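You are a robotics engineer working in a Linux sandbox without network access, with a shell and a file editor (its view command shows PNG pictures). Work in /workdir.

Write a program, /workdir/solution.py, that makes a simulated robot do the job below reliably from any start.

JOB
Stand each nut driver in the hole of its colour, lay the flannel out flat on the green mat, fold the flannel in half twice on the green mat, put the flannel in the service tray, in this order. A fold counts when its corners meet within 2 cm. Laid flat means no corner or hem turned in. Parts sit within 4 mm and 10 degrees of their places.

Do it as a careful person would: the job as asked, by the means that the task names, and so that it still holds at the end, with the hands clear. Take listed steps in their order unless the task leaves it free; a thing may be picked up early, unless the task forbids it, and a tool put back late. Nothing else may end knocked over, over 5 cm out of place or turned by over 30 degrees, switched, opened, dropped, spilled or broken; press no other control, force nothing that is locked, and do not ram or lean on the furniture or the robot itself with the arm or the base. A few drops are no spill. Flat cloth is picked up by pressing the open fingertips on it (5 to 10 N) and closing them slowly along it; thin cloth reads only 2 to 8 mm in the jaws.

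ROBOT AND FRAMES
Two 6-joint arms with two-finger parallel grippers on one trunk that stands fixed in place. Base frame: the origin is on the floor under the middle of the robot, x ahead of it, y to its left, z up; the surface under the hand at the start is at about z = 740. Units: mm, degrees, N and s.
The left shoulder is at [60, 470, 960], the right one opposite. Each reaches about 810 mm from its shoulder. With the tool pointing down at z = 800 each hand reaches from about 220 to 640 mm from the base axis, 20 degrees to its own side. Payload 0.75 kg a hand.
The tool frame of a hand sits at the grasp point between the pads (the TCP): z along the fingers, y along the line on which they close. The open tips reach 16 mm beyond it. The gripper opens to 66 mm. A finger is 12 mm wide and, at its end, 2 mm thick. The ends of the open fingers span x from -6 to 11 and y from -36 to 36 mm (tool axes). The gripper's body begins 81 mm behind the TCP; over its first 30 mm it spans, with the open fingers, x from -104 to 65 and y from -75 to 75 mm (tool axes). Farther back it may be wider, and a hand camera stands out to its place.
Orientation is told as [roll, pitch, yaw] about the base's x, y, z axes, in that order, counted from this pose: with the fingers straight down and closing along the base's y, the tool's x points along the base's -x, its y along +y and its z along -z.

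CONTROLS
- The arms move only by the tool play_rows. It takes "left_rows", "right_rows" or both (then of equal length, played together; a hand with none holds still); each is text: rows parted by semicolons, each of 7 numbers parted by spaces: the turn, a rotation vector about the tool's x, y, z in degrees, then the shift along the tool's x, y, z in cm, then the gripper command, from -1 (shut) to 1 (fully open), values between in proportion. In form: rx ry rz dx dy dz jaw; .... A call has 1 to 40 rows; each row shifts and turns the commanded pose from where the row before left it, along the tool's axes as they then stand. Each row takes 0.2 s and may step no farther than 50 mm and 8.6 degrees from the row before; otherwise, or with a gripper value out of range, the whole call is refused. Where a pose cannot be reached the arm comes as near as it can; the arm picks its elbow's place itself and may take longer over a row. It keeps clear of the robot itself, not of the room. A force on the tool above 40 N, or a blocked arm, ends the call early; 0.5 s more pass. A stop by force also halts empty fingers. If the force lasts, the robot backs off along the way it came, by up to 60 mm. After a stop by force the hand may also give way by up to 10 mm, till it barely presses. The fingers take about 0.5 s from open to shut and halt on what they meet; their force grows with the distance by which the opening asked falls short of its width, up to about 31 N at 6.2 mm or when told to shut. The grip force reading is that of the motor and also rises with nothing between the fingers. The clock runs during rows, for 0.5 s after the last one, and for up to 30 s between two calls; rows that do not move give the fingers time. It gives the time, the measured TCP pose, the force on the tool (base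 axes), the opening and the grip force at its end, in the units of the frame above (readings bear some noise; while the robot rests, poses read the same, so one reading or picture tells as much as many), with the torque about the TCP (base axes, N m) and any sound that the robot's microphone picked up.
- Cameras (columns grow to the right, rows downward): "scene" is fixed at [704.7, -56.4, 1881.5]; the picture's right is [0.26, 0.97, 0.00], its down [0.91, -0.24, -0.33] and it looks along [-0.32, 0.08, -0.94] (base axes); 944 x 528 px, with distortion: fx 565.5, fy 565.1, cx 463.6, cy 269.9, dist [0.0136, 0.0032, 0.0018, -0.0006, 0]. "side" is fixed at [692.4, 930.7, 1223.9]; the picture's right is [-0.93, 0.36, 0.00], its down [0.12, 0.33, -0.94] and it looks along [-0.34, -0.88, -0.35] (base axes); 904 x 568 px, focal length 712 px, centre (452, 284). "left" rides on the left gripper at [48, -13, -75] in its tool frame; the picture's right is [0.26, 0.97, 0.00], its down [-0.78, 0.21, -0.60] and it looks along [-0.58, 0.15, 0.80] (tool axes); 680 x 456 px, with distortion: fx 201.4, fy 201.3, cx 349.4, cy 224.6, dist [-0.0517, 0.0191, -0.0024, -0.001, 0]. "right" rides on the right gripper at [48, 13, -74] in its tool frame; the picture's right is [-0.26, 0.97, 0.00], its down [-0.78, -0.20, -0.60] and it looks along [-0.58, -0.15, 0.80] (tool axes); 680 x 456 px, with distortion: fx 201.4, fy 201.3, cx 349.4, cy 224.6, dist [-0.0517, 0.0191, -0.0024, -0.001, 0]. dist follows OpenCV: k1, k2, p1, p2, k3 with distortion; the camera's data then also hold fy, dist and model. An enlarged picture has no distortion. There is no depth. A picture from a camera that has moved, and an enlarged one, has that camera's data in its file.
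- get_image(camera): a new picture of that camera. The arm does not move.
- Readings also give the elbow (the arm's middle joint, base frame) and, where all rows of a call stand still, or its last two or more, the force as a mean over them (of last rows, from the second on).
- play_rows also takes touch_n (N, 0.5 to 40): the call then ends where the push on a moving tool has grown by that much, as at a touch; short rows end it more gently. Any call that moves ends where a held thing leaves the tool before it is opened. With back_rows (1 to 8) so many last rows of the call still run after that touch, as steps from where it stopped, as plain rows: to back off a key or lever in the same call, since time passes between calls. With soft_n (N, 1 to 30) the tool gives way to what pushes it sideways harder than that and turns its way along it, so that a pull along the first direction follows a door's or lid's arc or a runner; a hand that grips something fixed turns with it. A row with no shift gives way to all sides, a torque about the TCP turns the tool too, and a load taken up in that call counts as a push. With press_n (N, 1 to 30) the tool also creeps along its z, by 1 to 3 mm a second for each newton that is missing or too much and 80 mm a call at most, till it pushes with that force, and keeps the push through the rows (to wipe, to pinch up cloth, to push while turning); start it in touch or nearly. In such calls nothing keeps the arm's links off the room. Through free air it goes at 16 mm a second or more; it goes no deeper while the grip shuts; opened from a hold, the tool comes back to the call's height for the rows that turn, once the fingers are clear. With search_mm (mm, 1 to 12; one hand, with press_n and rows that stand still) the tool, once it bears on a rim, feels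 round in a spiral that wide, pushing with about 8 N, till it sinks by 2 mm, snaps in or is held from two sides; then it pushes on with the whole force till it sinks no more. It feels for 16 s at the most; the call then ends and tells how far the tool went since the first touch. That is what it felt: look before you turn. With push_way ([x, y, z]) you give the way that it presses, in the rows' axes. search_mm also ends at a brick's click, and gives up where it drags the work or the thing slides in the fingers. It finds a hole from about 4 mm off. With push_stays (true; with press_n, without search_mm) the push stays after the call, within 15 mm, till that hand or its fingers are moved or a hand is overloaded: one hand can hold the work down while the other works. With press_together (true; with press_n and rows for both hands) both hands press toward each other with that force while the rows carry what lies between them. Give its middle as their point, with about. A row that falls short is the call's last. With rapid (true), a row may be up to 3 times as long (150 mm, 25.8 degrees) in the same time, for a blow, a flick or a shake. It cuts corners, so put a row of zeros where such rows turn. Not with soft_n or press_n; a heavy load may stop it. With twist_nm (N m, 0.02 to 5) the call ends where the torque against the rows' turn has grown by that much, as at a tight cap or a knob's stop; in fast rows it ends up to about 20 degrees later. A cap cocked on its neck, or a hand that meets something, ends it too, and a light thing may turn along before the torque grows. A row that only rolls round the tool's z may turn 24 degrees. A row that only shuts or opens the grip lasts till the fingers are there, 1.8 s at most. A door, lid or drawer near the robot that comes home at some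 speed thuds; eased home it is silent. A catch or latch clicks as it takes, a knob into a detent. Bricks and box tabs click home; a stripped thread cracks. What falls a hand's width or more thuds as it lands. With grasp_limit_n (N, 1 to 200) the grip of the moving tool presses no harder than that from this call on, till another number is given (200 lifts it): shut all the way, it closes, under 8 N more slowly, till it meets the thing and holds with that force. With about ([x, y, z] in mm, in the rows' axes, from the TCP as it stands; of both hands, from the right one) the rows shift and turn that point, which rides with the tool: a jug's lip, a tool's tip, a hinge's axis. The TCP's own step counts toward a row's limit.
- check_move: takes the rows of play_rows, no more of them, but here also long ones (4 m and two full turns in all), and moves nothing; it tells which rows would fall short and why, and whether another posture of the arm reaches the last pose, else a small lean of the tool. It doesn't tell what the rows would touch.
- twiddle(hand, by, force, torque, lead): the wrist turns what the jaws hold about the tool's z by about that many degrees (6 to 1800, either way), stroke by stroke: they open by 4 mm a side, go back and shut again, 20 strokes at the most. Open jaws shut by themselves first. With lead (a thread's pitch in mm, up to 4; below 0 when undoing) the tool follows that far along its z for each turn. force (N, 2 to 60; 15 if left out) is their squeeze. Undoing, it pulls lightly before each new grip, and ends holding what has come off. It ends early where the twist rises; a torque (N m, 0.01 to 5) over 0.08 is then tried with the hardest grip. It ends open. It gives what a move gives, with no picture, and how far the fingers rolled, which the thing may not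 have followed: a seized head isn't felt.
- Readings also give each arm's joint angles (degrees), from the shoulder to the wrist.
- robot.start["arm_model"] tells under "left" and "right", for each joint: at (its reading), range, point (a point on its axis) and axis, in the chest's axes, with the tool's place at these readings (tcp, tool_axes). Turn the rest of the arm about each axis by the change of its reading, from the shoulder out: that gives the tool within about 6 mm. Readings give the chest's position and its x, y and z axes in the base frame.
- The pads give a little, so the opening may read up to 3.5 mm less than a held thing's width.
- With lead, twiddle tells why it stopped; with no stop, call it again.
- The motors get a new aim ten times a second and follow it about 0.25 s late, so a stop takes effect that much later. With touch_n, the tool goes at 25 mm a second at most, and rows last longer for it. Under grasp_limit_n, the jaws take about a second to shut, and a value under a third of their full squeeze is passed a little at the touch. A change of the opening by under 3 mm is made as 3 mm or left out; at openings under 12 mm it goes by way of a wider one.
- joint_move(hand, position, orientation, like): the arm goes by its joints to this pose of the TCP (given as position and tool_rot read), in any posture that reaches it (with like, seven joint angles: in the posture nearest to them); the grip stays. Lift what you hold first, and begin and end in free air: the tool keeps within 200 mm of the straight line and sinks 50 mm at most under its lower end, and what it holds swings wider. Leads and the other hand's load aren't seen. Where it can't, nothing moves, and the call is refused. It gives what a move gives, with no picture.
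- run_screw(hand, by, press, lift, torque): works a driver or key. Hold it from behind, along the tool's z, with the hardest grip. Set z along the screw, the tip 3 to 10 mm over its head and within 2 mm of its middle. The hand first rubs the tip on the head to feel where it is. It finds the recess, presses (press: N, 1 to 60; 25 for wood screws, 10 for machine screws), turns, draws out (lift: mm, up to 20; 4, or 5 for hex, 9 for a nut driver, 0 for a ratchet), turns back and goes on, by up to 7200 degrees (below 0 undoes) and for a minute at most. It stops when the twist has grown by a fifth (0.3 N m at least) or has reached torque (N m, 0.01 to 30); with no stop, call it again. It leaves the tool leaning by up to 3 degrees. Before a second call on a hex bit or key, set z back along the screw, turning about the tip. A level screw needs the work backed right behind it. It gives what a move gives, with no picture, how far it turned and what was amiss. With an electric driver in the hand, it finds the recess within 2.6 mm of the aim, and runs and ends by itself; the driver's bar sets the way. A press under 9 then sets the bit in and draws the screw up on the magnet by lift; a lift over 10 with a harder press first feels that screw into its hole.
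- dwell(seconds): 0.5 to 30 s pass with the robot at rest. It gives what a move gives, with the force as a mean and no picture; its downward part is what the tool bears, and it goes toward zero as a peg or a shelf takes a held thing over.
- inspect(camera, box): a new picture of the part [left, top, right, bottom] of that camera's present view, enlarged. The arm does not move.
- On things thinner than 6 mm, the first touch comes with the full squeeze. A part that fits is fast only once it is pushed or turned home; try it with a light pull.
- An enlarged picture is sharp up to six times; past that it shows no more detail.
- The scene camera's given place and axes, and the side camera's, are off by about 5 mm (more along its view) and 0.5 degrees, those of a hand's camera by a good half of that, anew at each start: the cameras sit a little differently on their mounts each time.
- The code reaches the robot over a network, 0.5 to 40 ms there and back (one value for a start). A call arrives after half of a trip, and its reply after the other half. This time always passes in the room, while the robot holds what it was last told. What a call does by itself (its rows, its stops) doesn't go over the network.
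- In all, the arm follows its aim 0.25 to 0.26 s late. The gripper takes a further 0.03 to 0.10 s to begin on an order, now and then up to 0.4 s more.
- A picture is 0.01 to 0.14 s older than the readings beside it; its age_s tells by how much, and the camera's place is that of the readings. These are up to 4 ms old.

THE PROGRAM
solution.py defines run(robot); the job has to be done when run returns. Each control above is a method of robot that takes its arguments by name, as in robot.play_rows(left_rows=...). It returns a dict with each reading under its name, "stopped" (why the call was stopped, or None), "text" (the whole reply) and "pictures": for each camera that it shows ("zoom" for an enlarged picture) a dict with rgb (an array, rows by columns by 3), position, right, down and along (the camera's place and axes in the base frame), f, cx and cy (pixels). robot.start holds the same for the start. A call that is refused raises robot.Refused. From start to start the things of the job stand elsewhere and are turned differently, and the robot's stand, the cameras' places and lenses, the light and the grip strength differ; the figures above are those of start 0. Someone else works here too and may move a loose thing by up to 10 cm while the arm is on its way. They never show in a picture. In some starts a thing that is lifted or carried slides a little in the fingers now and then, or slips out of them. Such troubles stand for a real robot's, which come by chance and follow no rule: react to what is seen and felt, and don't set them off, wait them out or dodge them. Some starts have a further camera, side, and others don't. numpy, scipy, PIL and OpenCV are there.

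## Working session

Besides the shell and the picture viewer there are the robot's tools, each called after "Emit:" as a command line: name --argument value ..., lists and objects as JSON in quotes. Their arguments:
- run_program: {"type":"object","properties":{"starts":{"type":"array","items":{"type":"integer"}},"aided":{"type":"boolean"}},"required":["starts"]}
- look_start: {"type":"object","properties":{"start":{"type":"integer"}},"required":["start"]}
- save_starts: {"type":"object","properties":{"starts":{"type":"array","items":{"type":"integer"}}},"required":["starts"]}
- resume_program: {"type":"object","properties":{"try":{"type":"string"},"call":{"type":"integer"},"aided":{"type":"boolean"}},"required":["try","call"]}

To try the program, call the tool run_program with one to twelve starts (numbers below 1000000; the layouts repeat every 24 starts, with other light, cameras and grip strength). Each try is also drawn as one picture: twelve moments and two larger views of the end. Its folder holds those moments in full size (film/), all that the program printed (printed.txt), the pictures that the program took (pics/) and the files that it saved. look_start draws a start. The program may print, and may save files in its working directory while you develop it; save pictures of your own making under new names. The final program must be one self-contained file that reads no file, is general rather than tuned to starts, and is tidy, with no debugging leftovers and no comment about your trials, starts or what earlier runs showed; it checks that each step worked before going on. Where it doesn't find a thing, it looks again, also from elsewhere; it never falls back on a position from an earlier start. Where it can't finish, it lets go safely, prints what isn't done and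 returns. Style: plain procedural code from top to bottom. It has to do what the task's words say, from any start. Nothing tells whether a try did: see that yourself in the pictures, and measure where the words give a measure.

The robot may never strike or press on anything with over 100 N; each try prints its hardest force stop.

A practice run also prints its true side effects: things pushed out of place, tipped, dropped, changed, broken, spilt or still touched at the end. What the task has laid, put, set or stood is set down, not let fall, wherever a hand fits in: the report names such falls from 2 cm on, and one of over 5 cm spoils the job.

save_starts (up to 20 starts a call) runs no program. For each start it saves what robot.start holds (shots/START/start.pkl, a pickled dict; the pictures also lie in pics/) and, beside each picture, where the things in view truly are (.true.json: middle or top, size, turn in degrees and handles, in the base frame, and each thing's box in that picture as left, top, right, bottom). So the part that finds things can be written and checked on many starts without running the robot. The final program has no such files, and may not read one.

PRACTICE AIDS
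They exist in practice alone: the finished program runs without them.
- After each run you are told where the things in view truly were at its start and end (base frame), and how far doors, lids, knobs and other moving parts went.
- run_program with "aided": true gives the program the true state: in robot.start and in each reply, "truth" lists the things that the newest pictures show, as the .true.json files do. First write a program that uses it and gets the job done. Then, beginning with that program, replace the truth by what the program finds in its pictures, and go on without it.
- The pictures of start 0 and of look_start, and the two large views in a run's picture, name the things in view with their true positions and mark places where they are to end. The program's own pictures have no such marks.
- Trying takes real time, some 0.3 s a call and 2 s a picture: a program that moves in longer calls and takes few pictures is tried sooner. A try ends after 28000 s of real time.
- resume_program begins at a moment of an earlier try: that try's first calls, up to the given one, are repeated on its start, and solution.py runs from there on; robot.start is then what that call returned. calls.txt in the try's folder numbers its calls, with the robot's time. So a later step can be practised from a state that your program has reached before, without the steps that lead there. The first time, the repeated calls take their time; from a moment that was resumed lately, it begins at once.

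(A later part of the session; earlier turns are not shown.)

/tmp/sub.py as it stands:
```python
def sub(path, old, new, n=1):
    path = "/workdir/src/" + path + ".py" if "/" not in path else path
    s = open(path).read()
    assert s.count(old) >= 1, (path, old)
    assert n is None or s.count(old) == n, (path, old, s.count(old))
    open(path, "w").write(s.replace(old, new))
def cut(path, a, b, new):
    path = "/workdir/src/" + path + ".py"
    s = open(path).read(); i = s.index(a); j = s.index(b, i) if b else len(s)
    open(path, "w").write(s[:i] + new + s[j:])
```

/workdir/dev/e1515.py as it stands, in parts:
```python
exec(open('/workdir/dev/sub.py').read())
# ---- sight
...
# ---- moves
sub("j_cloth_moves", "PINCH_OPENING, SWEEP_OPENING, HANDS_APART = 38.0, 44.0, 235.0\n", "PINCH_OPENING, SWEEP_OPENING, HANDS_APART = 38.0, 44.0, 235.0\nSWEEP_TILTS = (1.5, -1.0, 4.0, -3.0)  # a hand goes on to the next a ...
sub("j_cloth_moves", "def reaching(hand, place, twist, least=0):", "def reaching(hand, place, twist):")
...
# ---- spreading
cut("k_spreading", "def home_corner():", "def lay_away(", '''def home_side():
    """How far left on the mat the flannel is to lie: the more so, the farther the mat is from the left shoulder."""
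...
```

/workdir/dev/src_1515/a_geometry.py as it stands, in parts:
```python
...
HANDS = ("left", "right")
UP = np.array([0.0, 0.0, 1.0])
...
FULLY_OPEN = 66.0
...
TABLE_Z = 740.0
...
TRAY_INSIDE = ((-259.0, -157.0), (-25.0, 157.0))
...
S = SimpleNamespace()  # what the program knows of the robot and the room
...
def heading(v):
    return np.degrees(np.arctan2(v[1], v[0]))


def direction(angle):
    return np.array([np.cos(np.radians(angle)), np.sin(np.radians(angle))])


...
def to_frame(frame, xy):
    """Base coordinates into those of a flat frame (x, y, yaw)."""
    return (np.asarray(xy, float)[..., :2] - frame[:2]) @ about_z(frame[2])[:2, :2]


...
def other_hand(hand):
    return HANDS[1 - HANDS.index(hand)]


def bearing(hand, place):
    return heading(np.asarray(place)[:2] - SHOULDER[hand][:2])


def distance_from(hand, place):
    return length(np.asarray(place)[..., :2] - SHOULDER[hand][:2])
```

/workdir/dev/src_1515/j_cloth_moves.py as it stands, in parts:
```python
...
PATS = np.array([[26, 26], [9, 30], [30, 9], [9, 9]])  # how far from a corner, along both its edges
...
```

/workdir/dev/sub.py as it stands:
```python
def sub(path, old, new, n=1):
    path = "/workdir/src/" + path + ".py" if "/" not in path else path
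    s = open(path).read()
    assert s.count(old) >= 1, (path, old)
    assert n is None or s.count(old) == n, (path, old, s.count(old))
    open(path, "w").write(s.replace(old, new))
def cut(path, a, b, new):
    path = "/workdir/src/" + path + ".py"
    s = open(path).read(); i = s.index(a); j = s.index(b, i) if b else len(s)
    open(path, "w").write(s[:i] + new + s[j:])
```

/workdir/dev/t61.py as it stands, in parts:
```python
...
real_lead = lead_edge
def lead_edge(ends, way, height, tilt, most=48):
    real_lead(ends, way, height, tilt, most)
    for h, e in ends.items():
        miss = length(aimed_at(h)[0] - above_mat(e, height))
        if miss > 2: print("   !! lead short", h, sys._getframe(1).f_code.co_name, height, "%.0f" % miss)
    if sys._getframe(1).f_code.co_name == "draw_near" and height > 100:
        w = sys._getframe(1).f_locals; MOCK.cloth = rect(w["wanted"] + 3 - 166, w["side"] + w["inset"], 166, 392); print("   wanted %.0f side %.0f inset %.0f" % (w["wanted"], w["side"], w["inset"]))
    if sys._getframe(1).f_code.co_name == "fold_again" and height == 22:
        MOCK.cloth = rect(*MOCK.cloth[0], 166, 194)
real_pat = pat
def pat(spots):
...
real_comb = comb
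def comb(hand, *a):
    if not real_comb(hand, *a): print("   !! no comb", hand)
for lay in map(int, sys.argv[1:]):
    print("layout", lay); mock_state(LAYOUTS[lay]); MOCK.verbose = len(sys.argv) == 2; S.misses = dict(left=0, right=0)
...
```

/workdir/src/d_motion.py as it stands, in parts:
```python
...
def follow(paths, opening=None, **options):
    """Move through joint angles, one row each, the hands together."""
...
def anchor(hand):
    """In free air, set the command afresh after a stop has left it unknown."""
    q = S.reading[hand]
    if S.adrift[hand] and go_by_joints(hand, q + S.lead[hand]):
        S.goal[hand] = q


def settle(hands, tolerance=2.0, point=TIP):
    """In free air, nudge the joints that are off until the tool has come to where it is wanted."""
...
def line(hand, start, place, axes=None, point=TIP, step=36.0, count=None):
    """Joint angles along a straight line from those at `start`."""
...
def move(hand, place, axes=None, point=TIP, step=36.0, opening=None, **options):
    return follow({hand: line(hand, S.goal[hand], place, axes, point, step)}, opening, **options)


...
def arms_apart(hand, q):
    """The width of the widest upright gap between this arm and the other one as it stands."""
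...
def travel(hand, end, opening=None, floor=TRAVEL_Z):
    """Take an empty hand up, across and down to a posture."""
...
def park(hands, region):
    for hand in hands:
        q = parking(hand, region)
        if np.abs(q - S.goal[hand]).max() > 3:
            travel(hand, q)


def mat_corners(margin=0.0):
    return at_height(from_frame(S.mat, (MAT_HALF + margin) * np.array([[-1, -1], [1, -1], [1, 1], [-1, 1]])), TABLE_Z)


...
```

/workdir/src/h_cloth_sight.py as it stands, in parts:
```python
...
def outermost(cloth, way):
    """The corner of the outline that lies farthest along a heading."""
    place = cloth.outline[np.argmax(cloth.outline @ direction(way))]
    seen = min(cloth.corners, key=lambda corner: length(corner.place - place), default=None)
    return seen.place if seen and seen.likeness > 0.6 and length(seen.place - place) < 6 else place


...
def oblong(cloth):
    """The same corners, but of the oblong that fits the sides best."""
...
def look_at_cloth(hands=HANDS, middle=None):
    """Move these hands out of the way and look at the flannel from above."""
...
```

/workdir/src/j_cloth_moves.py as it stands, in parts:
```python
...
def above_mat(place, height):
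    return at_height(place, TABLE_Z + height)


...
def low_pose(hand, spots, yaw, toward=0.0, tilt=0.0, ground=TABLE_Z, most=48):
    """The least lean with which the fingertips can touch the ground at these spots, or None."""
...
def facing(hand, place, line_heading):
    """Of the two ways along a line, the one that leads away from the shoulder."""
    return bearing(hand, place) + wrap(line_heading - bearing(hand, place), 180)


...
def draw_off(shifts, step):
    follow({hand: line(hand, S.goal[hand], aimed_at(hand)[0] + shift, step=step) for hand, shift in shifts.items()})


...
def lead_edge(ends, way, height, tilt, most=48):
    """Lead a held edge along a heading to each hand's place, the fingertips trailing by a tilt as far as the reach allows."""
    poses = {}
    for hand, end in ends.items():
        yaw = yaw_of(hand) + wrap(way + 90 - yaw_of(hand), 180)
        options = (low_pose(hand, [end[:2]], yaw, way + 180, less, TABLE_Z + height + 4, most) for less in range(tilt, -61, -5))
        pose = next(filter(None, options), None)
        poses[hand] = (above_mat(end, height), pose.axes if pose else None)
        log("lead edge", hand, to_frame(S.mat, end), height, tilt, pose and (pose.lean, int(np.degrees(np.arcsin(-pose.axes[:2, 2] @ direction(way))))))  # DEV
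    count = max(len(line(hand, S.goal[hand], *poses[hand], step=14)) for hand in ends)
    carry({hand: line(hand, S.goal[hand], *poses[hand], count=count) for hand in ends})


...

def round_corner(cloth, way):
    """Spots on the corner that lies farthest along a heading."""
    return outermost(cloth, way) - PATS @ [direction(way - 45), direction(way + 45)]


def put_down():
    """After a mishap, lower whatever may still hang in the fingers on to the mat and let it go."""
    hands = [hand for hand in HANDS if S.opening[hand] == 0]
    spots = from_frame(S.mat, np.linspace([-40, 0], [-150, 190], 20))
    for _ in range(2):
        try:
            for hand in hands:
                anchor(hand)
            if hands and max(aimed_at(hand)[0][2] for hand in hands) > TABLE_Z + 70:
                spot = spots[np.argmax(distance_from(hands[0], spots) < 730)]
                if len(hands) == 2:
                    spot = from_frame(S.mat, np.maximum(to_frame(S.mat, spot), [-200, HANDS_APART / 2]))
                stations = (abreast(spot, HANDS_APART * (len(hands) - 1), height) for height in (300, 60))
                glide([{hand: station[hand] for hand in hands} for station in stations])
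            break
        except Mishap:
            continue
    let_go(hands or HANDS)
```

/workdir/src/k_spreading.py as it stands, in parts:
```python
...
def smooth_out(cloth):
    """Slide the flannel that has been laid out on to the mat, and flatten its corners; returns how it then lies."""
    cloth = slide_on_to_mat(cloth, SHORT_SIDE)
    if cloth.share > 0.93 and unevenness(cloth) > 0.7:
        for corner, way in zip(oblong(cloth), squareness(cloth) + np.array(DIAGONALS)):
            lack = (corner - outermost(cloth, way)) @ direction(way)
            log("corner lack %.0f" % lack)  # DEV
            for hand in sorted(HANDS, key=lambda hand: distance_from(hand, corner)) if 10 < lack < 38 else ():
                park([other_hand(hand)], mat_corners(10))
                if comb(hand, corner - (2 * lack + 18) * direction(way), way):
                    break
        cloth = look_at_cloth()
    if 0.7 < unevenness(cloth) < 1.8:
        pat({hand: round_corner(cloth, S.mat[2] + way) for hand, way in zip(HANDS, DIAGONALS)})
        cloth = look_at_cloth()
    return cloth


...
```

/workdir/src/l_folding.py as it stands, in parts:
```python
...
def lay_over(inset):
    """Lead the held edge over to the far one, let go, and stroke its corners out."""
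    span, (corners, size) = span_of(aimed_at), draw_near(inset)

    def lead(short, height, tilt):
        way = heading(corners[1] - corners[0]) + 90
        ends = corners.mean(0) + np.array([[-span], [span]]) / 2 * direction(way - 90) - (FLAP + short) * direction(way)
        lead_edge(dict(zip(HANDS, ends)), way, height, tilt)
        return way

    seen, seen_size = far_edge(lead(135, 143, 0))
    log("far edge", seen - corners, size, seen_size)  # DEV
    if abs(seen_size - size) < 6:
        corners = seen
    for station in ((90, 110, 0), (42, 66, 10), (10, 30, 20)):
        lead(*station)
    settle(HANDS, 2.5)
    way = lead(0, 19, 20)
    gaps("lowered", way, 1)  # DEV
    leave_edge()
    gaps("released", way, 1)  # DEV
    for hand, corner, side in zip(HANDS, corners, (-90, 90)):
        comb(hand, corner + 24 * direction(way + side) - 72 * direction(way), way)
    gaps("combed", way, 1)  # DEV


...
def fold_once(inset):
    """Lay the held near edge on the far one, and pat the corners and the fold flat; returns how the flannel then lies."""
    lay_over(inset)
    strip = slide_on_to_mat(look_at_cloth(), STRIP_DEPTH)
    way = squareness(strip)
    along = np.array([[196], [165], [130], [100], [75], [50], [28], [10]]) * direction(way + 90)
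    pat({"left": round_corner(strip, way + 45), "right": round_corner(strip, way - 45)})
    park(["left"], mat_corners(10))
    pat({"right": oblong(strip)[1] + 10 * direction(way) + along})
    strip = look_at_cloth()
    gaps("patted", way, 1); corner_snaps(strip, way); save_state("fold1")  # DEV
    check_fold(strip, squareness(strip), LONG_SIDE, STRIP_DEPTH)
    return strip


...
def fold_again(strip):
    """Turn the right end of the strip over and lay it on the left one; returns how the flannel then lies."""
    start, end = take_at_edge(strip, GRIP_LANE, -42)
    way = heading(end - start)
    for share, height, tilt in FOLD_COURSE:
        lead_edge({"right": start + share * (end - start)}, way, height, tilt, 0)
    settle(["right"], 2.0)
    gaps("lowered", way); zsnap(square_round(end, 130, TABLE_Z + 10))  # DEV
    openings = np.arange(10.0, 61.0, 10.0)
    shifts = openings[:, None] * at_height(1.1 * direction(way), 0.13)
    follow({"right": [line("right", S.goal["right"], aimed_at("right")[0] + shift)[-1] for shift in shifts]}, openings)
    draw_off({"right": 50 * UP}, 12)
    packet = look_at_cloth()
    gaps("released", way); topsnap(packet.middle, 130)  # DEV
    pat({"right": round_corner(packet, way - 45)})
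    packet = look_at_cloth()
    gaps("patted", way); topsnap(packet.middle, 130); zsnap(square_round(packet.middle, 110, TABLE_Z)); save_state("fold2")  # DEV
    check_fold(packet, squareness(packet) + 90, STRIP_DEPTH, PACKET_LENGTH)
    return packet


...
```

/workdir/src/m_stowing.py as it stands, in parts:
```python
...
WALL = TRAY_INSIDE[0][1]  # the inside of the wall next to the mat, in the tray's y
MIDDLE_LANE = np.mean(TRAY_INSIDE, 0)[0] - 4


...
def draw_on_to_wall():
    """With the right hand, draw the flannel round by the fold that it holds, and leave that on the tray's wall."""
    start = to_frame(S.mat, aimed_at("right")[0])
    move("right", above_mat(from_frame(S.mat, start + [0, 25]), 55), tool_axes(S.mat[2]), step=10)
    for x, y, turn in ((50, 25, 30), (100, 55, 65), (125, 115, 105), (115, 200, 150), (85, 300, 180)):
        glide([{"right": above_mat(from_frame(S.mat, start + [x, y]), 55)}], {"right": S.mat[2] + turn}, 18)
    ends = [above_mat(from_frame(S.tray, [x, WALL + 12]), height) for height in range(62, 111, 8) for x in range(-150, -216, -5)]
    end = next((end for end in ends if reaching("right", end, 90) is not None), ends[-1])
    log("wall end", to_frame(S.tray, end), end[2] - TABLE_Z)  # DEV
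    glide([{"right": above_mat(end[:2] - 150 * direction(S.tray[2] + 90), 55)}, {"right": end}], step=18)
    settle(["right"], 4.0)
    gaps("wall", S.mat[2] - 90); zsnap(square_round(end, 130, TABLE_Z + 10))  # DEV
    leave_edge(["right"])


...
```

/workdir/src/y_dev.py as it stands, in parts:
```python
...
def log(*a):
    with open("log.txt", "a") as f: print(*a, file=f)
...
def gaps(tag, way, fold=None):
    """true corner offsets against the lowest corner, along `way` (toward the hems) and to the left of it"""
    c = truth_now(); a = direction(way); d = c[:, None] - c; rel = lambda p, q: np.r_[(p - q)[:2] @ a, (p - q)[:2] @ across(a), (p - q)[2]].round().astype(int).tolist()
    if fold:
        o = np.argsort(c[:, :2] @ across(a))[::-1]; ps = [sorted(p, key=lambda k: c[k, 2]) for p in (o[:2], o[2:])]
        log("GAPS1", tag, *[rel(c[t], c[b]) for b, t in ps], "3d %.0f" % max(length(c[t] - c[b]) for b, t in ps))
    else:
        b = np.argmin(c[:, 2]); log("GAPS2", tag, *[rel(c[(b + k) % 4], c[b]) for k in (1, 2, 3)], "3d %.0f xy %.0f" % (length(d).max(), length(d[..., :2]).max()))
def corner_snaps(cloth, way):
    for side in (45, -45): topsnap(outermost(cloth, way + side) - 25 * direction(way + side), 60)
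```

```bash
cd /workdir; python3 - <<'E'
exec(open('/workdir/dev/sub.py').read())
cut("j_cloth_moves", "def comb(", "def round_corner(", '''def come_over(spots, poses, height):
    """Bring the shut fingertips of the nearer hand that has a pose for these spots over the first; returns that pose, or None."""
    hands = sorted(HANDS, key=lambda hand: distance_from(hand, spots[0]))
    plan = next(filter(None, (low_pose(hand, spots, *pose) for hand in hands for pose in poses(hand))), None)
    log("come over", len(spots), to_frame(S.mat, spots[0]), plan and (plan.hand, plan.lean))  # DEV
    if plan:
        if arms_apart(plan.hand, plan.posture) < 60:
            park([other_hand(plan.hand)], mat_corners(10))
        travel(plan.hand, line(plan.hand, plan.posture, above_mat(plan.spot, height))[-1], 0.0, TABLE_Z + 60)
        settle([plan.hand], 2.0)
    return plan


def comb(start, way, tilt=3.0):
    """Hold the top layer down with one finger, and with the other stroke out along a heading what is turned in."""
    plan = come_over([start, start + FULLY_OPEN / 2 * direction(way)], lambda hand: [(facing(hand, start, way + 90), way, tilt)], 40)
    if plan:
        hand, openings = plan.hand, np.r_[0, 0, np.linspace(0, FULLY_OPEN, 8), FULLY_OPEN]
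        move(hand, above_mat(start, 7), step=8)
        places = (above_mat(start + half * direction(way), 7 + half * np.radians(tilt)) for half in openings / 2)
        follow({hand: [line(hand, S.goal[hand], place)[-1] for place in places]}, openings, press_n=3.0, push_way=list(plan.axes.T @ -UP))
        draw_off({hand: 45 * UP}, 12)
        anchor(hand)


def pat(spots):
    """Pat these spots with the shut fingertips, so that creases lie flat."""
    plan = come_over(spots, lambda hand: [(bearing(hand, spots[0]), S.mat[2] + 180, tilt) for tilt in (0, 10, 20, 30)], 32)
    if plan:
        path = [S.goal[plan.hand]]
        for spot in spots:
            for height in (32, 32, 20, 9, 0, -5, -5, 10, 24, 32):
                path += line(plan.hand, path[-1], above_mat(spot, height), plan.axes)
        follow({plan.hand: path[3:]})
        move(plan.hand, above_mat(spots[-1], 70), step=20, opening=30.0)


''')
cut("j_cloth_moves", "def round_corner(", "def put_down(", '''def pat_corner(cloth, way):
    """Pat the corner that lies farthest along a heading."""
    pat(outermost(cloth, way) - PATS @ [direction(way - 45), direction(way + 45)])


''')
sub("j_cloth_moves", "def lead_edge(ends, way, height, tilt, most=48):", "def lead_edge(ends, way, height, tilt, most=48, ahead=0.0):")
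sub("j_cloth_moves", '''        options = (low_pose(hand, [end[:2]], yaw, way + 180, less, TABLE_Z + height + 4, most) for less in range(tilt, -61, -5))
''', '''        spots = [end[:2], end[:2] + ahead * direction(way)]
        options = (low_pose(hand, spots, yaw, way + 180, less, TABLE_Z + height + 4, most) for less in range(tilt, -61, -5))
''')
sub("k_spreading", '''            for hand in sorted(HANDS, key=lambda hand: distance_from(hand, corner)) if 10 < lack < 38 else ():
                park([other_hand(hand)], mat_corners(10))
                if comb(hand, corner - (2 * lack + 18) * direction(way), way):
                    break
''', '''            if 10 < lack < 38:
                comb(corner - (2 * lack + 18) * direction(way), way)
''')
sub("k_spreading", '''        pat({hand: round_corner(cloth, S.mat[2] + way) for hand, way in zip(HANDS, DIAGONALS)})
''', '''        for way in DIAGONALS[:2]:
            pat_corner(cloth, S.mat[2] + way)
''')
sub("l_folding", '''    for hand, corner, side in zip(HANDS, corners, (-90, 90)):
        comb(hand, corner + 24 * direction(way + side) - 72 * direction(way), way)
''', '''    for corner, side in zip(corners[::-1], (90, -90)):
        comb(corner + 24 * direction(way + side) - 72 * direction(way), way)
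''')
cut("l_folding", "    along = np.array([[196]", "    strip = look_at_cloth()\n    gaps(\"patted\", way, 1)", '''    for side in (45, -45):
        pat_corner(strip, way + side)
    pat(oblong(strip)[1] + 10 * direction(way) + np.outer([196, 165, 130, 100, 75, 50, 28, 10], direction(way + 90)))
''')
sub("l_folding", '''pat({"right": round_corner(packet, way - 45)})''', "pat_corner(packet, way - 45)")
sub("l_folding", "way, height, tilt, 0)\n    settle([\"right\"]", "way, height, tilt, 0, 66.0 * share)\n    settle([\"right\"]")
sub("m_stowing", "MIDDLE_LANE = np.mean(TRAY_INSIDE, 0)[0] - 4\n", "TRAY_LANE = -160.0  # in the tray's x: where the hand keeps clear of the nut drivers\n")
sub("m_stowing", "MIDDLE_LANE", "TRAY_LANE", None)
sub("m_stowing", "range(-150, -216, -5)", "np.arange(TRAY_LANE, -216, -5)")
E
python3 - <<'E'
s=open('/workdir/dev/t61.py').read()
a=s.index("real_pat = pat"); b=s.index("for lay in map")
s=s[:a]+'''real_come = come_over
def come_over(spots, *a):
    p = real_come(spots, *a); print("   over", len(spots), p and (p.hand[0], p.lean), end=""); return p
'''+s[b:]
s=s.replace("most=48):\n    real_lead(ends, way, height, tilt, most)","*a):\n    real_lead(ends, way, height, tilt, *a)")
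open('/workdir/dev/t61.py','w').write(s)
E
(python3 dev/t61.py 0 1 2 3 5 6 > /tmp/a.txt 2>&1 &  python3 dev/t61.py 7 10 14 18 20 > /tmp/b.txt 2>&1; wait); cat /tmp/a.txt /tmp/b.txt | grep -v "travel park" | cut -c1-220
```

```text
layout 0
   wanted -30 side 173 inset 24
   over 2 ('r', 0)   over 2 ('l', 0)   over 4 ('l', 0)   over 4 ('r', 0)   over 8 ('r', 0)   over 4 ('r', 0)   wall [-160. -145.] 104.00002860252062
   !! left travel take_jutting_end jump 6 q3 120 room -6 [-18.6  34.7 120.2 -94.3  54.8  67.4]
   !! left move take_jutting_end jump 2 q3 115 room -6 [-26.9  36.5 115.2 -99.6  50.8  63.2]
   !! left take_jutting_end draw_into_tray jump 2 q3 116 room -8 [-23.9  35.9 117.6 -98.1  52.3  65.1]
   rows s 239.3
layout 1
   wanted -30 side 183 inset 24
   over 4 ('l', 8)   over 4 ('r', 0)   over 8 ('r', 0)   over 4 ('r', 0)   wall [-160. -145.] 103.99999245362073
   !! left travel take_jutting_end jump 6 q3 105 room -5 [-23.   40.6 104.7 -90.8  52.3  55.3]
   !! left move take_jutting_end jump 2 q3 98 room -5 [-29.7  43.3  98.2 -93.1  48.4  49.8]
   !! left take_jutting_end draw_into_tray jump 2 q3 99 room -7 [-27.2  42.3 101.1 -92.5  49.9  52.1]
   rows s 226.0
layout 2
   wanted -30 side 185 inset 24
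   over 2 ('r', 0)   over 2 ('r', 0)   over 4 ('r', 4)   !! right pat pat_corner jump 4 q3 86 room -0 [43.7 36.4 85.9  1.8 50.3  0.3]
   over 4 ('r', 0)   over 8 ('r', 0)   over 4 ('r', 0)   wall [-160. -145.] 103.99984511497632
   !! left travel take_jutting_end jump 6 q3 93 room -3 [ -43.4   45.4   93.3 -101.8   39.7   47.6]
   !! left move take_jutting_end jump 3 q3 82 room -3 [-48.2  50.6  81.5 -97.3  35.4  37. ]
   !! left take_jutting_end draw_into_tray jump 2 q3 82 room -6 [-46.4  48.8  86.1 -98.9  36.8  40.9]
   rows s 226.1
layout 3
   wanted -30 side 173 inset 24
   over 2 ('r', 0)   over 2 ('l', 0)   over 4 ('l', 0)   over 4 ('r', 0)   over 8 ('r', 0)   over 4 ('l', 12)   wall [-160. -145.] 104.0001275991458
   !! left move take_jutting_end jump 2 q3 109 room -6 [-16.9  39.  108.7 -87.5  55.5  57.8]
   !! left take_jutting_end draw_into_tray jump 2 q3 110 room -8 [-13.9  38.6 110.5 -86.   56.9  59.5]
   rows s 228.6
layout 5
   wanted -30 side 185 inset 24
   wall [-160. -145.] 104.00001824468984
   !! left travel take_jutting_end jump 7 q3 92 room -5 [-20.4  45.8  92.3 -83.2  54.4  46.4]
   !! left move take_jutting_end jump 2 q3 86 room -5 [-26.7  48.7  85.8 -84.6  50.7  40.4]
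   !! left take_jutting_end draw_into_tray jump 2 q3 87 room -7 [-24.3  47.6  88.7 -84.3  52.1  42.9]
   rows s 227.2
layout 6
   wanted -30 side 185 inset 24
   over 2 ('r', 0)   over 4 ('r', 0)   !! right pat pat_corner jump 6 q3 51 room -50 [51.1 54.  51.2  1.8 71.4  0. ]
   over 4 ('r', 0)   over 8 ('r', 0)   over 4 ('r', 0)   wall [-160. -145.] 103.99977495623409
   !! left travel take_jutting_end jump 6 q3 110 room -5 [ -32.8   38.6  109.7 -102.2   47.6   60. ]
   !! left move take_jutting_end jump 2 q3 102 room -5 [ -39.1   41.9  101.5 -103.4   43.1   53.5]
   !! left take_jutting_end draw_into_tray jump 2 q3 103 room -7 [ -36.8   40.8  104.9 -103.2   44.7   56.1]
   rows s 221.9
layout 7
   wanted -30 side 185 inset 24
   wall [-160. -145.] 104.00006186401401
   !! left move take_jutting_end jump 2 q3 71 room -4 [-24.1  55.4  70.8 -76.6  54.1  30.5]
   !! left take_jutting_end draw_into_tray jump 2 q3 72 room -7 [-21.9  54.2  73.9 -76.7  55.3  33.2]
   rows s 240.9
layout 10
   wanted -66 side 209 inset 12
   over 2 ('r', 0)   over 2 ('r', 0)   over 4 ('r', 8)   !! right pat pat_corner jump 5 q3 84 room -35 [35.8 37.7 83.7  1.7 47.2  0.8]
   over 4 ('r', 0)   over 8 ('r', 0)   over 4 ('r', 0)   wall [-160. -145.] 103.99985227221498
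   !! left travel take_jutting_end jump 6 q3 71 room -3 [-43.7  55.4  70.8 -85.8  38.9  27.3]
   !! left move take_jutting_end jump 3 q3 54 room -2 [-47.7  63.1  54.3 -76.2  37.   11.7]
   rows s 238.2
layout 14
   wanted 6 side 185 inset 24
   over 2 ('r', 0)   over 2 ('l', 0)   over 4 ('l', 0)   over 4 ('r', 0)   over 8 ('l', 24)   !! arms apart -73 pat
   !! arms apart -73 move
   over 4 ('l', 0)   !! right carry glide jump 13 q3 35 room -17 [  74.6   67.3   38.1   -0.1    7.5 -102.6]
   !! right leave_edge draw_on_to_wall jump 2 q3 38 room -3 [  74.7   64.9   38.4    0.3    9.2 -103.2]
   wall [-215. -145.] 152.000246334125
   !! left move take_jutting_end jump 2 q3 146 room -10 [ -3.8  27.6 146.  -92.8  59.1  89.7]
   !! left take_jutting_end draw_into_tray jump 2 q3 146 room -9 [  1.3  28.1 146.2 -88.3  59.6  90.6]
   !! left carry lead_edge jump 4 q3 136 room -30 [ 11.   18.9 135.8 -62.8  53.9  66.9]
   !! left carry lead_edge jump 3 q3 131 room -29 [ 24.7  16.5 131.3 -42.7  54.5  60.9]
   rows s 248.1
layout 18
   wanted -30 side 185 inset 24
   over 2 ('r', 0)   over 2 ('r', 0)   over 4 ('r', 4)   !! right pat pat_corner jump 6 q3 60 room -15 [43.9 49.5 60.1  1.8 62.9  0.3]
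   over 4 ('r', 0)   over 8 ('r', 0)   over 4 ('r', 0)   wall [-160. -145.] 103.99969822678042
   !! left travel take_jutting_end jump 6 q3 91 room -4 [-34.6  46.2  91.4 -93.1  45.2  45.1]
   !! left move take_jutting_end jump 3 q3 81 room -4 [-39.9  50.6  81.3 -90.9  41.4  36.2]
   !! left take_jutting_end draw_into_tray jump 2 q3 82 room -7 [-37.8  49.1  85.4 -91.8  42.8  39.6]
   rows s 220.7
layout 20
   wanted -30 side 185 inset 24
   over 2 ('r', 0)   over 2 ('r', 0)   over 4 ('r', 4)   !! right pat pat_corner jump 4 q3 74 room -15 [47.5 42.3 74.3  1.8 55.9  0.2]
   over 4 ('r', 0)   over 8 ('r', 0)   over 4 ('r', 0)   wall [-160. -145.] 103.9998054810668
   !! left travel take_jutting_end jump 6 q3 102 room -4 [ -38.5   41.6  102.3 -103.2   43.7   54.6]
   !! left move take_jutting_end jump 3 q3 92 room -4 [ -44.    45.8   92.4 -101.9   39.1   46.4]
   !! left take_jutting_end draw_into_tray jump 2 q3 93 room -7 [ -41.9   44.3   96.4 -102.5   40.7   49.6]
   rows s 219.5
```

```bash
cd /workdir; python3 - <<'E'
exec(open('/workdir/dev/sub.py').read())
sub("j_cloth_moves", '''of the nearer hand that has a pose for these spots over the first; returns that pose, or None."""
    hands = sorted(HANDS, key=lambda hand: distance_from(hand, spots[0]))
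''', '''over the first of these spots, in the first pose that reaches all; returns that, or None."""
    hands = HANDS if to_frame(S.mat, spots[0])[1] > 60 else HANDS[::-1]
''')
E
sed -n 140,240p src/c_landmarks.py; sed -n 95,194p src/f_drivers.py; grep -a "^socket\|^FAILED\|^tried\|^look\|^deep\|passed its\|^survey\|^lying" runs/093_start79/log.txt | cut -c1-200 | head -70
```

```text
def in_one_row(places):
    """Which of these places stand in the best row with the holes' pitch."""
    rows = [np.zeros(len(places), bool)]
    for a in places:
        for b in places:
            if 0.8 < length(b - a) / HOLE_PITCH < 2.2:
                local = to_frame(np.r_[a, heading(b - a)], places)
                rows.append((np.abs(local[:, 1]) < 10) & (np.abs(wrap(local[:, 0], HOLE_PITCH)) < 13))
    return max(rows, key=np.sum)


def tray_frame(places):
    """The tray's frame from its row of holes; its x points away from the robot."""
    middle = np.mean(places, 0)
    out = across(np.linalg.svd(places - middle)[2][0])
    return np.r_[middle, heading(out if out @ middle > 0 else -out)]


# ---------------------------------------------------------------- calibration

def fit_model(views):
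    """Fit the arms' models, the cameras' mounts, the mat and the holes to all sightings; returns whether they agree."""
    names = list(S.holes)
    arm = np.r_[1.2, 0.6, 0.6, 3.0, 2.0, 3.0, [4.0] * 3, [0.4] * 2, [3.0] * 3, [0.3] * 3]
    spread = np.r_[arm, arm, [6.0] * 3, [0.5] * 3]

    def unpack(x):
        model = {"left": x[0:11], "right": x[17:28]}
        mount = {"left": x[11:17], "right": x[28:34], "scene": x[34:40]}
        return model, mount, x[40:43], dict(zip(names, x[43:].reshape(-1, 2)))

    def misses(x, scale):
        model, mount, mat, holes = unpack(x)
        normals = MAT_SIDES @ about_z(mat[2])[:2, :2].T
        anchors = at_height(mat[:2] + normals * np.tile(MAT_HALF, 2)[:, None], TABLE_Z)
        runs = at_height(normals[:, ::-1] * [-1, 1], 0)
        out = []
        for view in views:
            rotation, shift = camera_error(view.name, view.reading, model.get(view.name), mount[view.name])
            eye = rotation @ view.picture["position"] + shift
            planes = unit(np.cross(anchors - eye, runs))[view.sides]
            sharpness = 200.0 if view.name in HANDS else 500.0
            out.append(sharpness * np.sum(planes * (view.rays @ rotation.T), 1))
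            for colour, ray in view.rings.items():
                out.append(3 * sharpness * (unit(at_height(holes[colour], RAIL_Z) - eye) - rotation @ ray))
        out = np.concatenate(out)
        return np.r_[0.6 * x[:40] / spread, np.sign(out) * scale * np.sqrt(np.log1p((out / scale) ** 2))]

    x = np.r_[S.model["left"], S.mount["left"], S.model["right"], S.mount["right"], S.mount["scene"],
              S.mat, np.ravel([S.holes[name] for name in names])]
    for scale in (30.0, 4.0, 1.0):
        fit = least_squares(misses, x, x_scale=np.r_[spread, 5.0, 5.0, 0.5, [3.0] * (len(x) - 43)], max_nfev=25, ftol=1e-4, args=(scale,))
        x = fit.x
    S.model, S.mount, S.mat, S.holes = unpack(x)
    log("fit", np.median(np.abs(fit.fun)), np.abs(x[:40] / spread).max(), np.abs(x[:40] / spread).argmax())  # DEV
    return np.median(np.abs(fit.fun)) < 0.6 and np.abs(x[:40] / spread).max() < 5


def sight_mat(views, tolerance):
    for view in views:
        view.rays, view.sides = mat_sightings(corrected(view.name, view.picture, view.reading), view.picture, tolerance)


def sight_holes(views):
    """Find the rings in all views, and name the holes: the darkest is black, the others follow the rainbow."""
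    holes = []
    for view in views:
        view.rings = {}
        camera = corrected(view.name, view.picture, view.reading)
        if length(at_height(S.tray, RAIL_Z) - camera["position"]) > 2.5 * camera["f"] and view.name in HANDS:
            continue
        for middle, hue, brightness in find_rings(camera, S.tray, 200):
            seen = SimpleNamespace(view=view, values=np.r_[middle, hue, brightness],
                                   ray=sight_lines(view.picture, project(camera, at_height(middle, RAIL_Z)))[0])
            same = [hole for hole in holes if length(hole[0].values[:2] - middle) < 24]
            same[0].append(seen) if same else holes.append([seen])
    holes = sorted(holes, key=len, reverse=True)
    usual = np.array([np.median([seen.values for seen in hole], 0) for hole in holes]).reshape(-1, 4)
    kept = np.flatnonzero(in_one_row(usual[:, :2]))[:len(COLOURS)]
    S.holes = {}
    if len(kept) == len(COLOURS):
        usual[kept[usual[kept, 3].argmin()], 2] = 360
        log("shades", usual[kept].tolist() and usual[kept][np.argsort(usual[kept, 1]), 2:].T * [[1], [100]], "scatter", max(length(seen.values[:2] - usual[i, :2]) for i in kept for seen in holes[i]))  # DEV
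        for i, colour in zip(kept[np.argsort(-usual[kept, 2])], COLOURS):
            S.holes[colour] = usual[i, :2]
            for seen in holes[i]:
                seen.view.rings[colour] = seen.ray


def calibrate(views):
    """Fit to the mat, and then to the holes as well; returns whether all holes are known and everything agrees."""
    sight_mat(views, 0.3)
    fit_model(views)
    for tolerance in (0.15, 0.08):
        sight_mat(views, tolerance)
        sight_holes(views)
        agree = fit_model(views)
    return agree and bool(S.holes)

def lengthwise(camera, middle, angle, along, aside, z):
    """The colours on a grid that lies along a heading."""
    way = direction(angle)
    points = at_height(middle + along[:, None, None] * way + aside[:, None] * across(way), z)
    return sample(camera["rgb"].astype(np.float32), project(camera, points))


def shaft_contrast(camera, middle, angle, z):
    """How much a thin grey rod stands out from the ground beyond this end of a handle."""
    strip = appearance(lengthwise(camera, middle, angle, np.arange(50.0, 82, 2), np.arange(-10.0, 11), z))
    rod = strip[:, 6:15]
    stands_out = np.minimum(length(rod - strip[:, :2].mean(1, keepdims=True)),
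                            length(rod - strip[:, -2:].mean(1, keepdims=True)))
    return np.percentile((stands_out * (length(rod[..., :2]) < 0.45)).max(1), 30)


def find_socket(camera, hole):
    """From the dark crescent of a hole: its middle, and where the socket's end is seen on the rail."""
    cell = 0.2
    view, places, _ = top_view(camera, hole, 22, RAIL_Z, cell)
    level, radius = np.log(view @ [0.15, 0.35, 0.5] + 5), length(places - hole)
    ring, darkest = np.median(level[(radius > 9) & (radius < 14)]), np.percentile(level[radius < 9], 1)
    if ring - darkest < 0.4:
        return None
    dark = np.clip(0.5 + 4 * (0.42 - (level - darkest) / (ring - darkest)), 0, 1).astype(np.float32)
    grid = np.stack(np.mgrid[-70:71, -70:71], -1) * cell
    rim = length(grid) - HOLE_RADIUS
    kernel = np.where(rim < 0, 1.0, -1.5) * (np.abs(rim) < 1.0)
    middle = places.reshape(-1, 2)[(cv2.filter2D(dark, -1, kernel) * (radius < 6)).argmax()]
    covered = ((1 - 2 * dark) * (length(places - middle) < HOLE_RADIUS - 0.3)).astype(np.float32)
    slant = (middle - camera["position"][:2]) / (camera["position"][2] - RAIL_Z)
    up_shaft = grid @ slant / (slant @ slant)
    best = (4.0, middle + 11 * unit(slant))
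    for size in np.arange(3.9, 5.7, 0.25):
        shape = ((length(grid - up_shaft.clip(0, 14)[..., None] * slant) < size)
                 | (length(grid - up_shaft.clip(0)[..., None] * slant) < 3.3))
        score = cv2.filter2D(covered, -1, shape.astype(np.float32), borderType=cv2.BORDER_CONSTANT) * cell ** 2
        if score.max() > best[0]:
            best = (score.max(), places.reshape(-1, 2)[score.argmax()])
            S.size = size  # DEV
    return middle, best[1]


def grip_geometry(lean):
    """For fingers that touch the ground at this lean: the gripped point and the shaft's way, in the tool."""
    way = np.array([-np.cos(np.radians(lean)), 0, np.sin(np.radians(lean))])
    down = np.array([way[2], 0, -way[0]])
    return np.array([5.0 + np.clip(lean / 6, -4, 4), 0, 16.0]) - (AXIS_HEIGHT - 1.0) * down - 4.0 * way, way


def upright_axes(way, yaw):
    """The tool's axes that hold a shaft straight down, with the fingers pointing toward the yaw."""
    lean = np.degrees(np.arctan2(-way[0], way[2]))
    return tool_axes(yaw, lean) @ about_z(180)


def posture_cost(q):
    near_end = np.maximum(0, 12 - np.minimum(q - JOINT_LOW, JOINT_HIGH - q))
    return near_end.sum() + max(0, 16 - abs(q[4]))


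def plan_standing(hand, hole, tip, way, start):
    """The best posture with the shaft's tip just over a hole: (cost, posture), or None."""
    plans = []
    for turn in range(-30, 31, 5):
        axes = upright_axes(way, S.tray[2] + turn)
        before = at_height(hole - 50 * direction(S.tray[2]), RAIL_Z + 35)
        for q in postures(hand, at_height(hole, RAIL_Z + 12), axes, tip, 2):
            ends = [p for place in (before, at_height(hole, TRAY_FLOOR_Z))
                    for p in postures(hand, place, axes, tip, 2) if np.abs(p - q).max() < 60]
            if len(ends) == 2:
                cost = max(posture_cost(p) for p in ends + [q]) + 0.15 * abs(turn)
                plans.append((cost + 0.02 * np.abs(q - start)[3:].sum(), q))
    return min(plans, key=lambda plan: plan[0], default=None)


def grip_place(driver):
    return driver.middle + at_height(direction(driver.heading), 0) * (DRIVER_LENGTH - GRIP_TO_TIP - HANDLE_LENGTH / 2)


def free_slot(colour):
    """Where in the tray a driver can lie, pointing at the rail, well away from the others."""
    slots = from_frame(S.tray, [[-166, y] for y in range(-115, 116, 23)])
    others = [driver.middle[:2] + along * direction(driver.heading) for name, driver in S.lying.items()
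              if driver and name != colour for along in (-30, 10, 50, 85)]
    room = [min([length(other - slot - along * direction(S.tray[2])) for other in others for along in (-30, 10, 50, 85)]
                + [70.0]) - 0.02 * length(slot - S.tray[:2]) for slot in slots]
    return SimpleNamespace(middle=at_height(slots[np.argmax(room)], TRAY_FLOOR_Z + AXIS_HEIGHT), heading=S.tray[2])


def elbow_room(hand, q):
    """How far the gripper keeps from the rail and from the drivers that stand in it."""
    edges = at_height(from_frame(S.tray, np.stack(np.mgrid[-25:26:50, -165:166:15], -1).reshape(-1, 2)), RAIL_Z)
    handles = np.reshape([at_height(S.holes[colour], z) for colour in S.standing for z in (820, 845, 868)], (-1, 3))
    place, axes = tool_pose(hand, q)
    gaps = ((np.vstack([edges, handles]) - place) @ axes @ GRIPPER_FACES[:, :3].T + GRIPPER_FACES[:, 3]).max(1)
    return min(gaps[:len(edges)].min(), gaps[len(edges):].min(initial=999) - 12)


survey [ 589.3 -176.3    0.2] {'black': array([682. , 104.4]), 'blue': array([681.6, 156.4]), 'green': array([681.3, 208.5]), 'yellow': array([681.2, 260.5]), 'orange': array([681.1, 312.3]), 'red': a
lying {'black': array([518.1, 209. , 756.3,   0.6]), 'blue': array([518. , 301.5, 756.3,   0.3]), 'green': array([517.8, 255.6, 756.3,   0.4]), 'yellow': array([518.5, 118.5, 756.3,   0.4]), 'orange':
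look black namespace(score=np.float32(0.21901661), middle=array([518.1, 209. , 756.3]), heading=np.float64(0.6296543993925638)) [-1.1  1.6  0.  -2.5]
socket hole [-0.4 -0. ] miss [-1.4  3. ] tip [-0.2 -0.5  0.1] 5.650000000000003
socket hole [-0.6  0.2] miss [-0.1  0.7] tip [-1.7  1.4  0.5] 5.650000000000003
tried -1.708850280429715 [ 2.  -3.9 11.3]
socket hole [-0.8  0.2] miss [-0.7 -0.3] tip [-1.1  2.   1.1] 5.650000000000003
tried -15.959864537779367 [-1.3 -0.  -3. ]
deep [ -1.7   2.2 -48.9] [-0.5 -0.4 -3.9]
look blue namespace(score=np.float32(0.7029741), middle=array([518. , 301.5, 756.3]), heading=np.float64(0.33771175951346777)) [ 0.2  1.3  0.  -0.5]
socket hole [-1. -0.] miss [-0.9 -0.3] tip [-1.6  1.1 -1.2] 5.650000000000003
socket hole [-0.6 -0. ] miss [-0.7  3.1] tip [-1.6 -2.   1.1] 5.650000000000003
socket hole [-0.8  0.2] miss [ 1.8 -1.9] tip [-4.   2.8 -0.8] 5.150000000000002
socket hole [-0.8 -0. ] miss [-1.6  0.7] tip [-1.1 -0.2  0.7] 5.650000000000003
socket hole [-0.8 -0. ] miss [ 0.  -0.8] tip [-2.5  1.1 -0.5] 5.650000000000003
tried -16.13183761035441 [-0.7 -1.4 -3.1]
deep [ -2.9   0.3 -49.9] [-1.7 -1.  -4.9]
look green namespace(score=np.float32(0.6244057), middle=array([517.8, 255.6, 756.3]), heading=np.float64(0.35145668272895136)) [ 0.2  1.1  0.  -1.2]
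socket hole [-0.8 -0.2] miss [-0.7 -0.4] tip [-2.2  2.2 -0.2] 5.400000000000002
tried -13.511628458462383 [-0.3  0.5 -0.5]
deep [ -2.7   0.6 -49.3] [-2.7  0.6 -4.3]
look yellow namespace(score=np.float32(0.42687383), middle=array([518.5, 118.5, 756.3]), heading=np.float64(0.3927713056262405)) [-0.4  0.8  0.   0.2]
socket hole [-1.2 -0.2] miss [0.8 0.1] tip [-3.1  1.1  0.8] 5.150000000000002
socket hole [-0.8 -0.2] miss [-0.5  0.2] tip [-1.3  1.1  1.9] 5.150000000000002
tried -13.197716252866599 [-0.5 -0.3 -0.2]
deep [ -1.2  -0.9 -46.3] [-1.9 -1.  -1.3]
look orange namespace(score=np.float32(0.2791122), middle=array([518. , 347.4, 756.3]), heading=np.float64(0.39924137207995614)) None
lying {'orange': array([518.4, 346.5, 756.3,   1.4]), 'red': array([518.4, 163.9, 756.3,   0.6])}
look orange namespace(score=np.float32(0.16862261), middle=array([518.4, 346.5, 756.3]), heading=np.float64(1.4320530629535426)) [-0.5  2.5  0.   0.5]
socket hole [-0.4 -0.4] miss [ 0.3 -0.1] tip [-3.   0.2  1. ] 4.900000000000002
tried -14.914329164935111 [-2.4 -1.3 -1.9]
deep [ -2.8   0.7 -47.9] [-2.8  0.7 -2.9]
look red namespace(score=np.float32(0.31644037), middle=array([518.4, 163.9, 756.3]), heading=np.float64(0.5508434178870516)) [-0.2  0.7  0.  -0.3]
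FAILED red 22.0
lying {'red': array([473.3, 338.8, 756.3, -61.2])}
look red namespace(score=np.float32(0.5403116), middle=array([473.3, 338.8, 756.3]), heading=np.float64(-61.19151624586766)) [ -0.6   1.5   0.  -61.5]
socket hole [ 3.8 -4.4] miss [ 2.1 -0.6] tip [-3.7  1.9  0.2] 5.650000000000003
socket hole [-22. -22.] miss [-0.  -3.8] tip [-1.1  0.5 -0.2] 3.9
socket hole [4.2 0.8] miss [ 2.4 -0.4] tip [-0.9 -3.3 -0.8] 5.650000000000003
socket hole [4. 1.] miss [ 2.8 -0.4] tip [ 1.8 -3.2  0.6] 5.650000000000003
socket hole [5.2 1.2] miss [ 2.7 -0.4] tip [ 3.3 -3.5  0.2] 5.650000000000003
socket hole [4.4 0.4] miss [ 2.  -0.4] tip [ 5.  -5.5 -0.1] 5.650000000000003
socket hole [4.6 1.2] miss [ 1.8 -0.2] tip [ 8.7 -5.   0.6] 5.650000000000003
socket hole [4.4 1.4] miss [ 1.8 -0.2] tip [ 8.6 -5.   0.2] 5.650000000000003
FAILED red 22.0
lying {'red': array([517. , 232.1, 756.3,   0.4])}
look red namespace(score=np.float32(0.32870895), middle=array([517. , 232.1, 756.3]), heading=np.float64(0.4361349374012775)) [0.2 1.4 0.  0.2]
lying {'red': array([513.4, 235.6, 756.3,   1.5])}
look red namespace(score=np.float32(0.3271803), middle=array([513.4, 235.6, 756.3]), heading=np.float64(1.5365324783433891)) [0.2 1.2 0.  1.3]
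socket hole [ 2.6 -1.8] miss [ 2.8 -0.8] tip [-0.7  0.6  2.3] 5.650000000000003
socket hole [ 4.4 -2.2] miss [ 2.8 -0.8] tip [ 1.8 -0.   2.2] 5.650000000000003
socket hole [ 1.4 -5.8] miss [ 2.3 -0.8] tip [ 5.1 -1.2  2.1] 5.650000000000003
socket hole [3.6 4.8] miss [ 2.3 -0.4] tip [ 7.  -1.2  1.3] 5.650000000000003
socket hole [3.4 4.8] miss [ 1.9 -0.2] tip [ 8.6 -0.9  1.2] 5.650000000000003
socket hole [3.6 3.4] miss [ 2.6 -0.5] tip [10.2 -1.   2.6] 5.650000000000003
socket hole [ 3.8 -0.8] miss [ 1.9 -0.5] tip [11.8 -2.8  1.2] 5.650000000000003
FAILED red 21.6
lying {'red': array([513.8, 236.9, 756.3,   0.2])}
look red namespace(score=np.float32(0.33077118), middle=array([513.8, 236.9, 756.3]), heading=np.float64(0.24794838973235755)) [-0.2  1.5  0.  -0.3]
socket hole [3.4 2.2] miss [ 2.7 -0.5] tip [-0.1  1.3  2.2] 5.650000000000003
socket hole [ 3.4 -3. ] miss [ 3.4 -1. ] tip [ 1.1 -0.1  2.6] 5.650000000000003
socket hole [ 5.4 -2.6] miss [ 2.8 -0.8] tip [4.  0.5 2.1] 5.650000000000003
socket hole [ 3.2 -5. ] miss [ 2.7 -0.8] tip [ 6.1 -0.2  1.9] 5.650000000000003
socket hole [3.4 4.6] miss [ 2.3 -0.4] tip [ 9.3 -1.1  1.3] 5.650000000000003
socket hole [3.6 1.4] miss [ 2.6 -0.6] tip [10.9 -2.2  3.2] 5.650000000000003
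FAILED red 21.6
lying {'red': array([515.3, 229.3, 756.3,   0.4])}
```

```bash
cd /workdir; awk '/^look red/{c++} c==1' runs/093_start79/log.txt | cut -c1-230 | head -50; ls runs/093_start79 | head -100 | tr '\n' ' '; cat runs/093_start79/printed.txt | head
```

```text
look red namespace(score=np.float32(0.31644037), middle=array([518.4, 163.9, 756.3]), heading=np.float64(0.5508434178870516)) [-0.2  0.7  0.  -0.3]
[ 259  243.2] n4  | l [516.4 164.1 776.1] e[ 0.6 -0.4 -0.6] q[-40  39  88  29  34 -63] F[-6  5  2] w38.2 g0 
[ 261  245.0] n6 {'touch_n': 14} | l [518.2 164.8 749.3] e[2.4 0.2 0.6] q[-40  43  88  31  31 -67] F[-3  2  4] w38.2 g0 
[ 262  245.9] n1  | l [519.1 163.6 749.6] e[ 3.3 -1.   0.8] q[-40  43  88  31  31 -67] F[-2  1  2] w22.0 g31 
[ 263  246.8] n2  | l [519.1 163.6 749.5] e[ 3.3 -1.   0.7] q[-40  43  88  31  31 -67] F[-2  2  4] w22.0 g32 
[ 265  248.2] n4  | l [513.1 168.8 790.2] e[-2.7  4.2 -8.6] q[-40  37  88  26  37 -61] F[ 0  0 -5] w22.0 g31 
[ 270  252.4] n27  | l [601.1 219.7 867.3] e[ -36.1 -144.   -52.7] q[ -25   28  100   -7    1 -127] F[ 7 -2 -5] w22.0 g31 
[ 272  254.2] n5  | l [637.9 210.6 839.2] e[ -48.8 -153.6  -67.9] q[ -24   37   90   13    3 -147] F[-8  6  2] w22.0 g31 
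[ 275  256.1] n7  | l [640.7 210.1 831.3] e[ -46.7 -153.8  -57.7] q[ -24   38   90   16    0 -149] F[-2 -2  3] w22.0 g31 
   pic c029_leftz
[ 278  257.6] n4  | l [633.6 200.1 836.4] e[ -53.1 -164.2  -78.7] q[ -26   38   89   15    4 -149] F[ 2  0 -6] w22.0 g31 
[ 279  259.2] n5  | l [597.6 219.5 864.5] e[ -39.7 -144.2  -55.6] q[ -25   28  101   19    0 -153] F[ 8 -4 -5] w22.0 g31 
FAILED red 22.0
[ 286  265.0] n26  | l [455.1 335.1 760.1] e[-57.8 101.7 -43.7] q[-35  29 120  67  33 -36] F[2 1 3] w22.0 g31 
[ 288  266.1] n3  | l [466.  340.5 751.3] e[-46.8 107.1 -22.4] q[-34  30 120  74  31 -40] F[-12  -1  26] w21.2 g31 
[ 289  267.4] n5 {'touch_n': 14} | l [471.6 341.4 752.3] e[-41.2 108.1   1.6] q[-33  31 120  77  30 -42] F[1 0 1] w21.2 g31 stopped in row 3 (left hand): the force on the tool changed by as much as was asked; the commanded pose no
      TEXT left joints allow a turn about the tool's z of: [210.0, -130.0] stopped in row 3 (left hand): the force on the tool changed by as much as was asked; the commanded pose now lies on the row's line, as far along as the too
[ 291  268.5] n2  | l [475.6 343.5 757.1] e[4.  2.1 4.8] q[-33  30 120  77  31 -42] F[-1  3  4] w37.4 g0 
[ 292  269.8] n4  | l [468.8 340.6 804.2] e[-2.8 -0.8  1.9] q[-34  22 121  65  34 -28] F[ 3 -1 -5] w38.5 g0 
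[ 293  271.1] n4  | l [467.2 340.9 916. ] e[-4.4 -0.5  1. ] q[-34   7 116  46  46  -3] F[ 1  0 -4] w38.5 g0 
[ 294  271.9] n0 {'joints': 1} | l [466.9 340.7 916.7] e[-4.7 -0.7  1.7] q[-34   7 116  46  46  -3] F[ 4 -4 -4] w38.5 g0 
[ 297  275.2] n14  | l [249.4 470.3 993.6] e[-0.6  0.3  3.6] q[  0 -32 129   0  81  -2] F[ 4 -1  1] w38.5 g0 
   pic c030_scenez
lying {'red': array([473.3, 338.8, 756.3, -61.2])}
[ 302  281.7] n28  | l [464.7 358.7 816.6] e[2.1 0.3 2.8] q[ -5  18 118 140 -37 -95] F[1 0 2] w65.9 g0 
   pic c031_left
after0.pkl c001_scene.pkl c002_scenez.pkl c003_left.pkl c004_leftz.pkl c005_leftz.pkl c006_leftz.pkl c007_leftz.pkl c008_leftz.pkl c009_left.pkl c010_leftz.pkl c011_leftz.pkl c012_leftz.pkl c013_leftz.pkl c014_leftz.pkl c015_leftz.pkl c016_left.pkl c017_leftz.pkl c018_leftz.pkl c019_left.pkl c020_leftz.pkl c021_leftz.pkl c022_leftz.pkl c023_left.pkl c024_scenez.pkl c025_left.pkl c026_leftz.pkl c027_leftz.pkl c028_left.pkl c029_leftz.pkl c030_scenez.pkl c031_left.pkl c032_leftz.pkl c033_leftz.pkl c034_leftz.pkl c035_leftz.pkl c036_leftz.pkl c037_leftz.pkl c038_leftz.pkl c039_leftz.pkl c040_scenez.pkl c041_left.pkl c042_scenez.pkl c043_left.pkl c044_leftz.pkl c045_leftz.pkl c046_leftz.pkl c047_leftz.pkl c048_leftz.pkl c049_leftz.pkl c050_leftz.pkl c051_scenez.pkl c052_left.pkl c053_leftz.pkl c054_leftz.pkl c055_leftz.pkl c056_leftz.pkl c057_leftz.pkl c058_leftz.pkl c059_scenez.pkl calls.txt film film.png log.txt pics printed.txt solution.py Not done: standing the nut drivers; laying the flannel flat and folding it; putting the flannel in the tray (not standing: red).
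```

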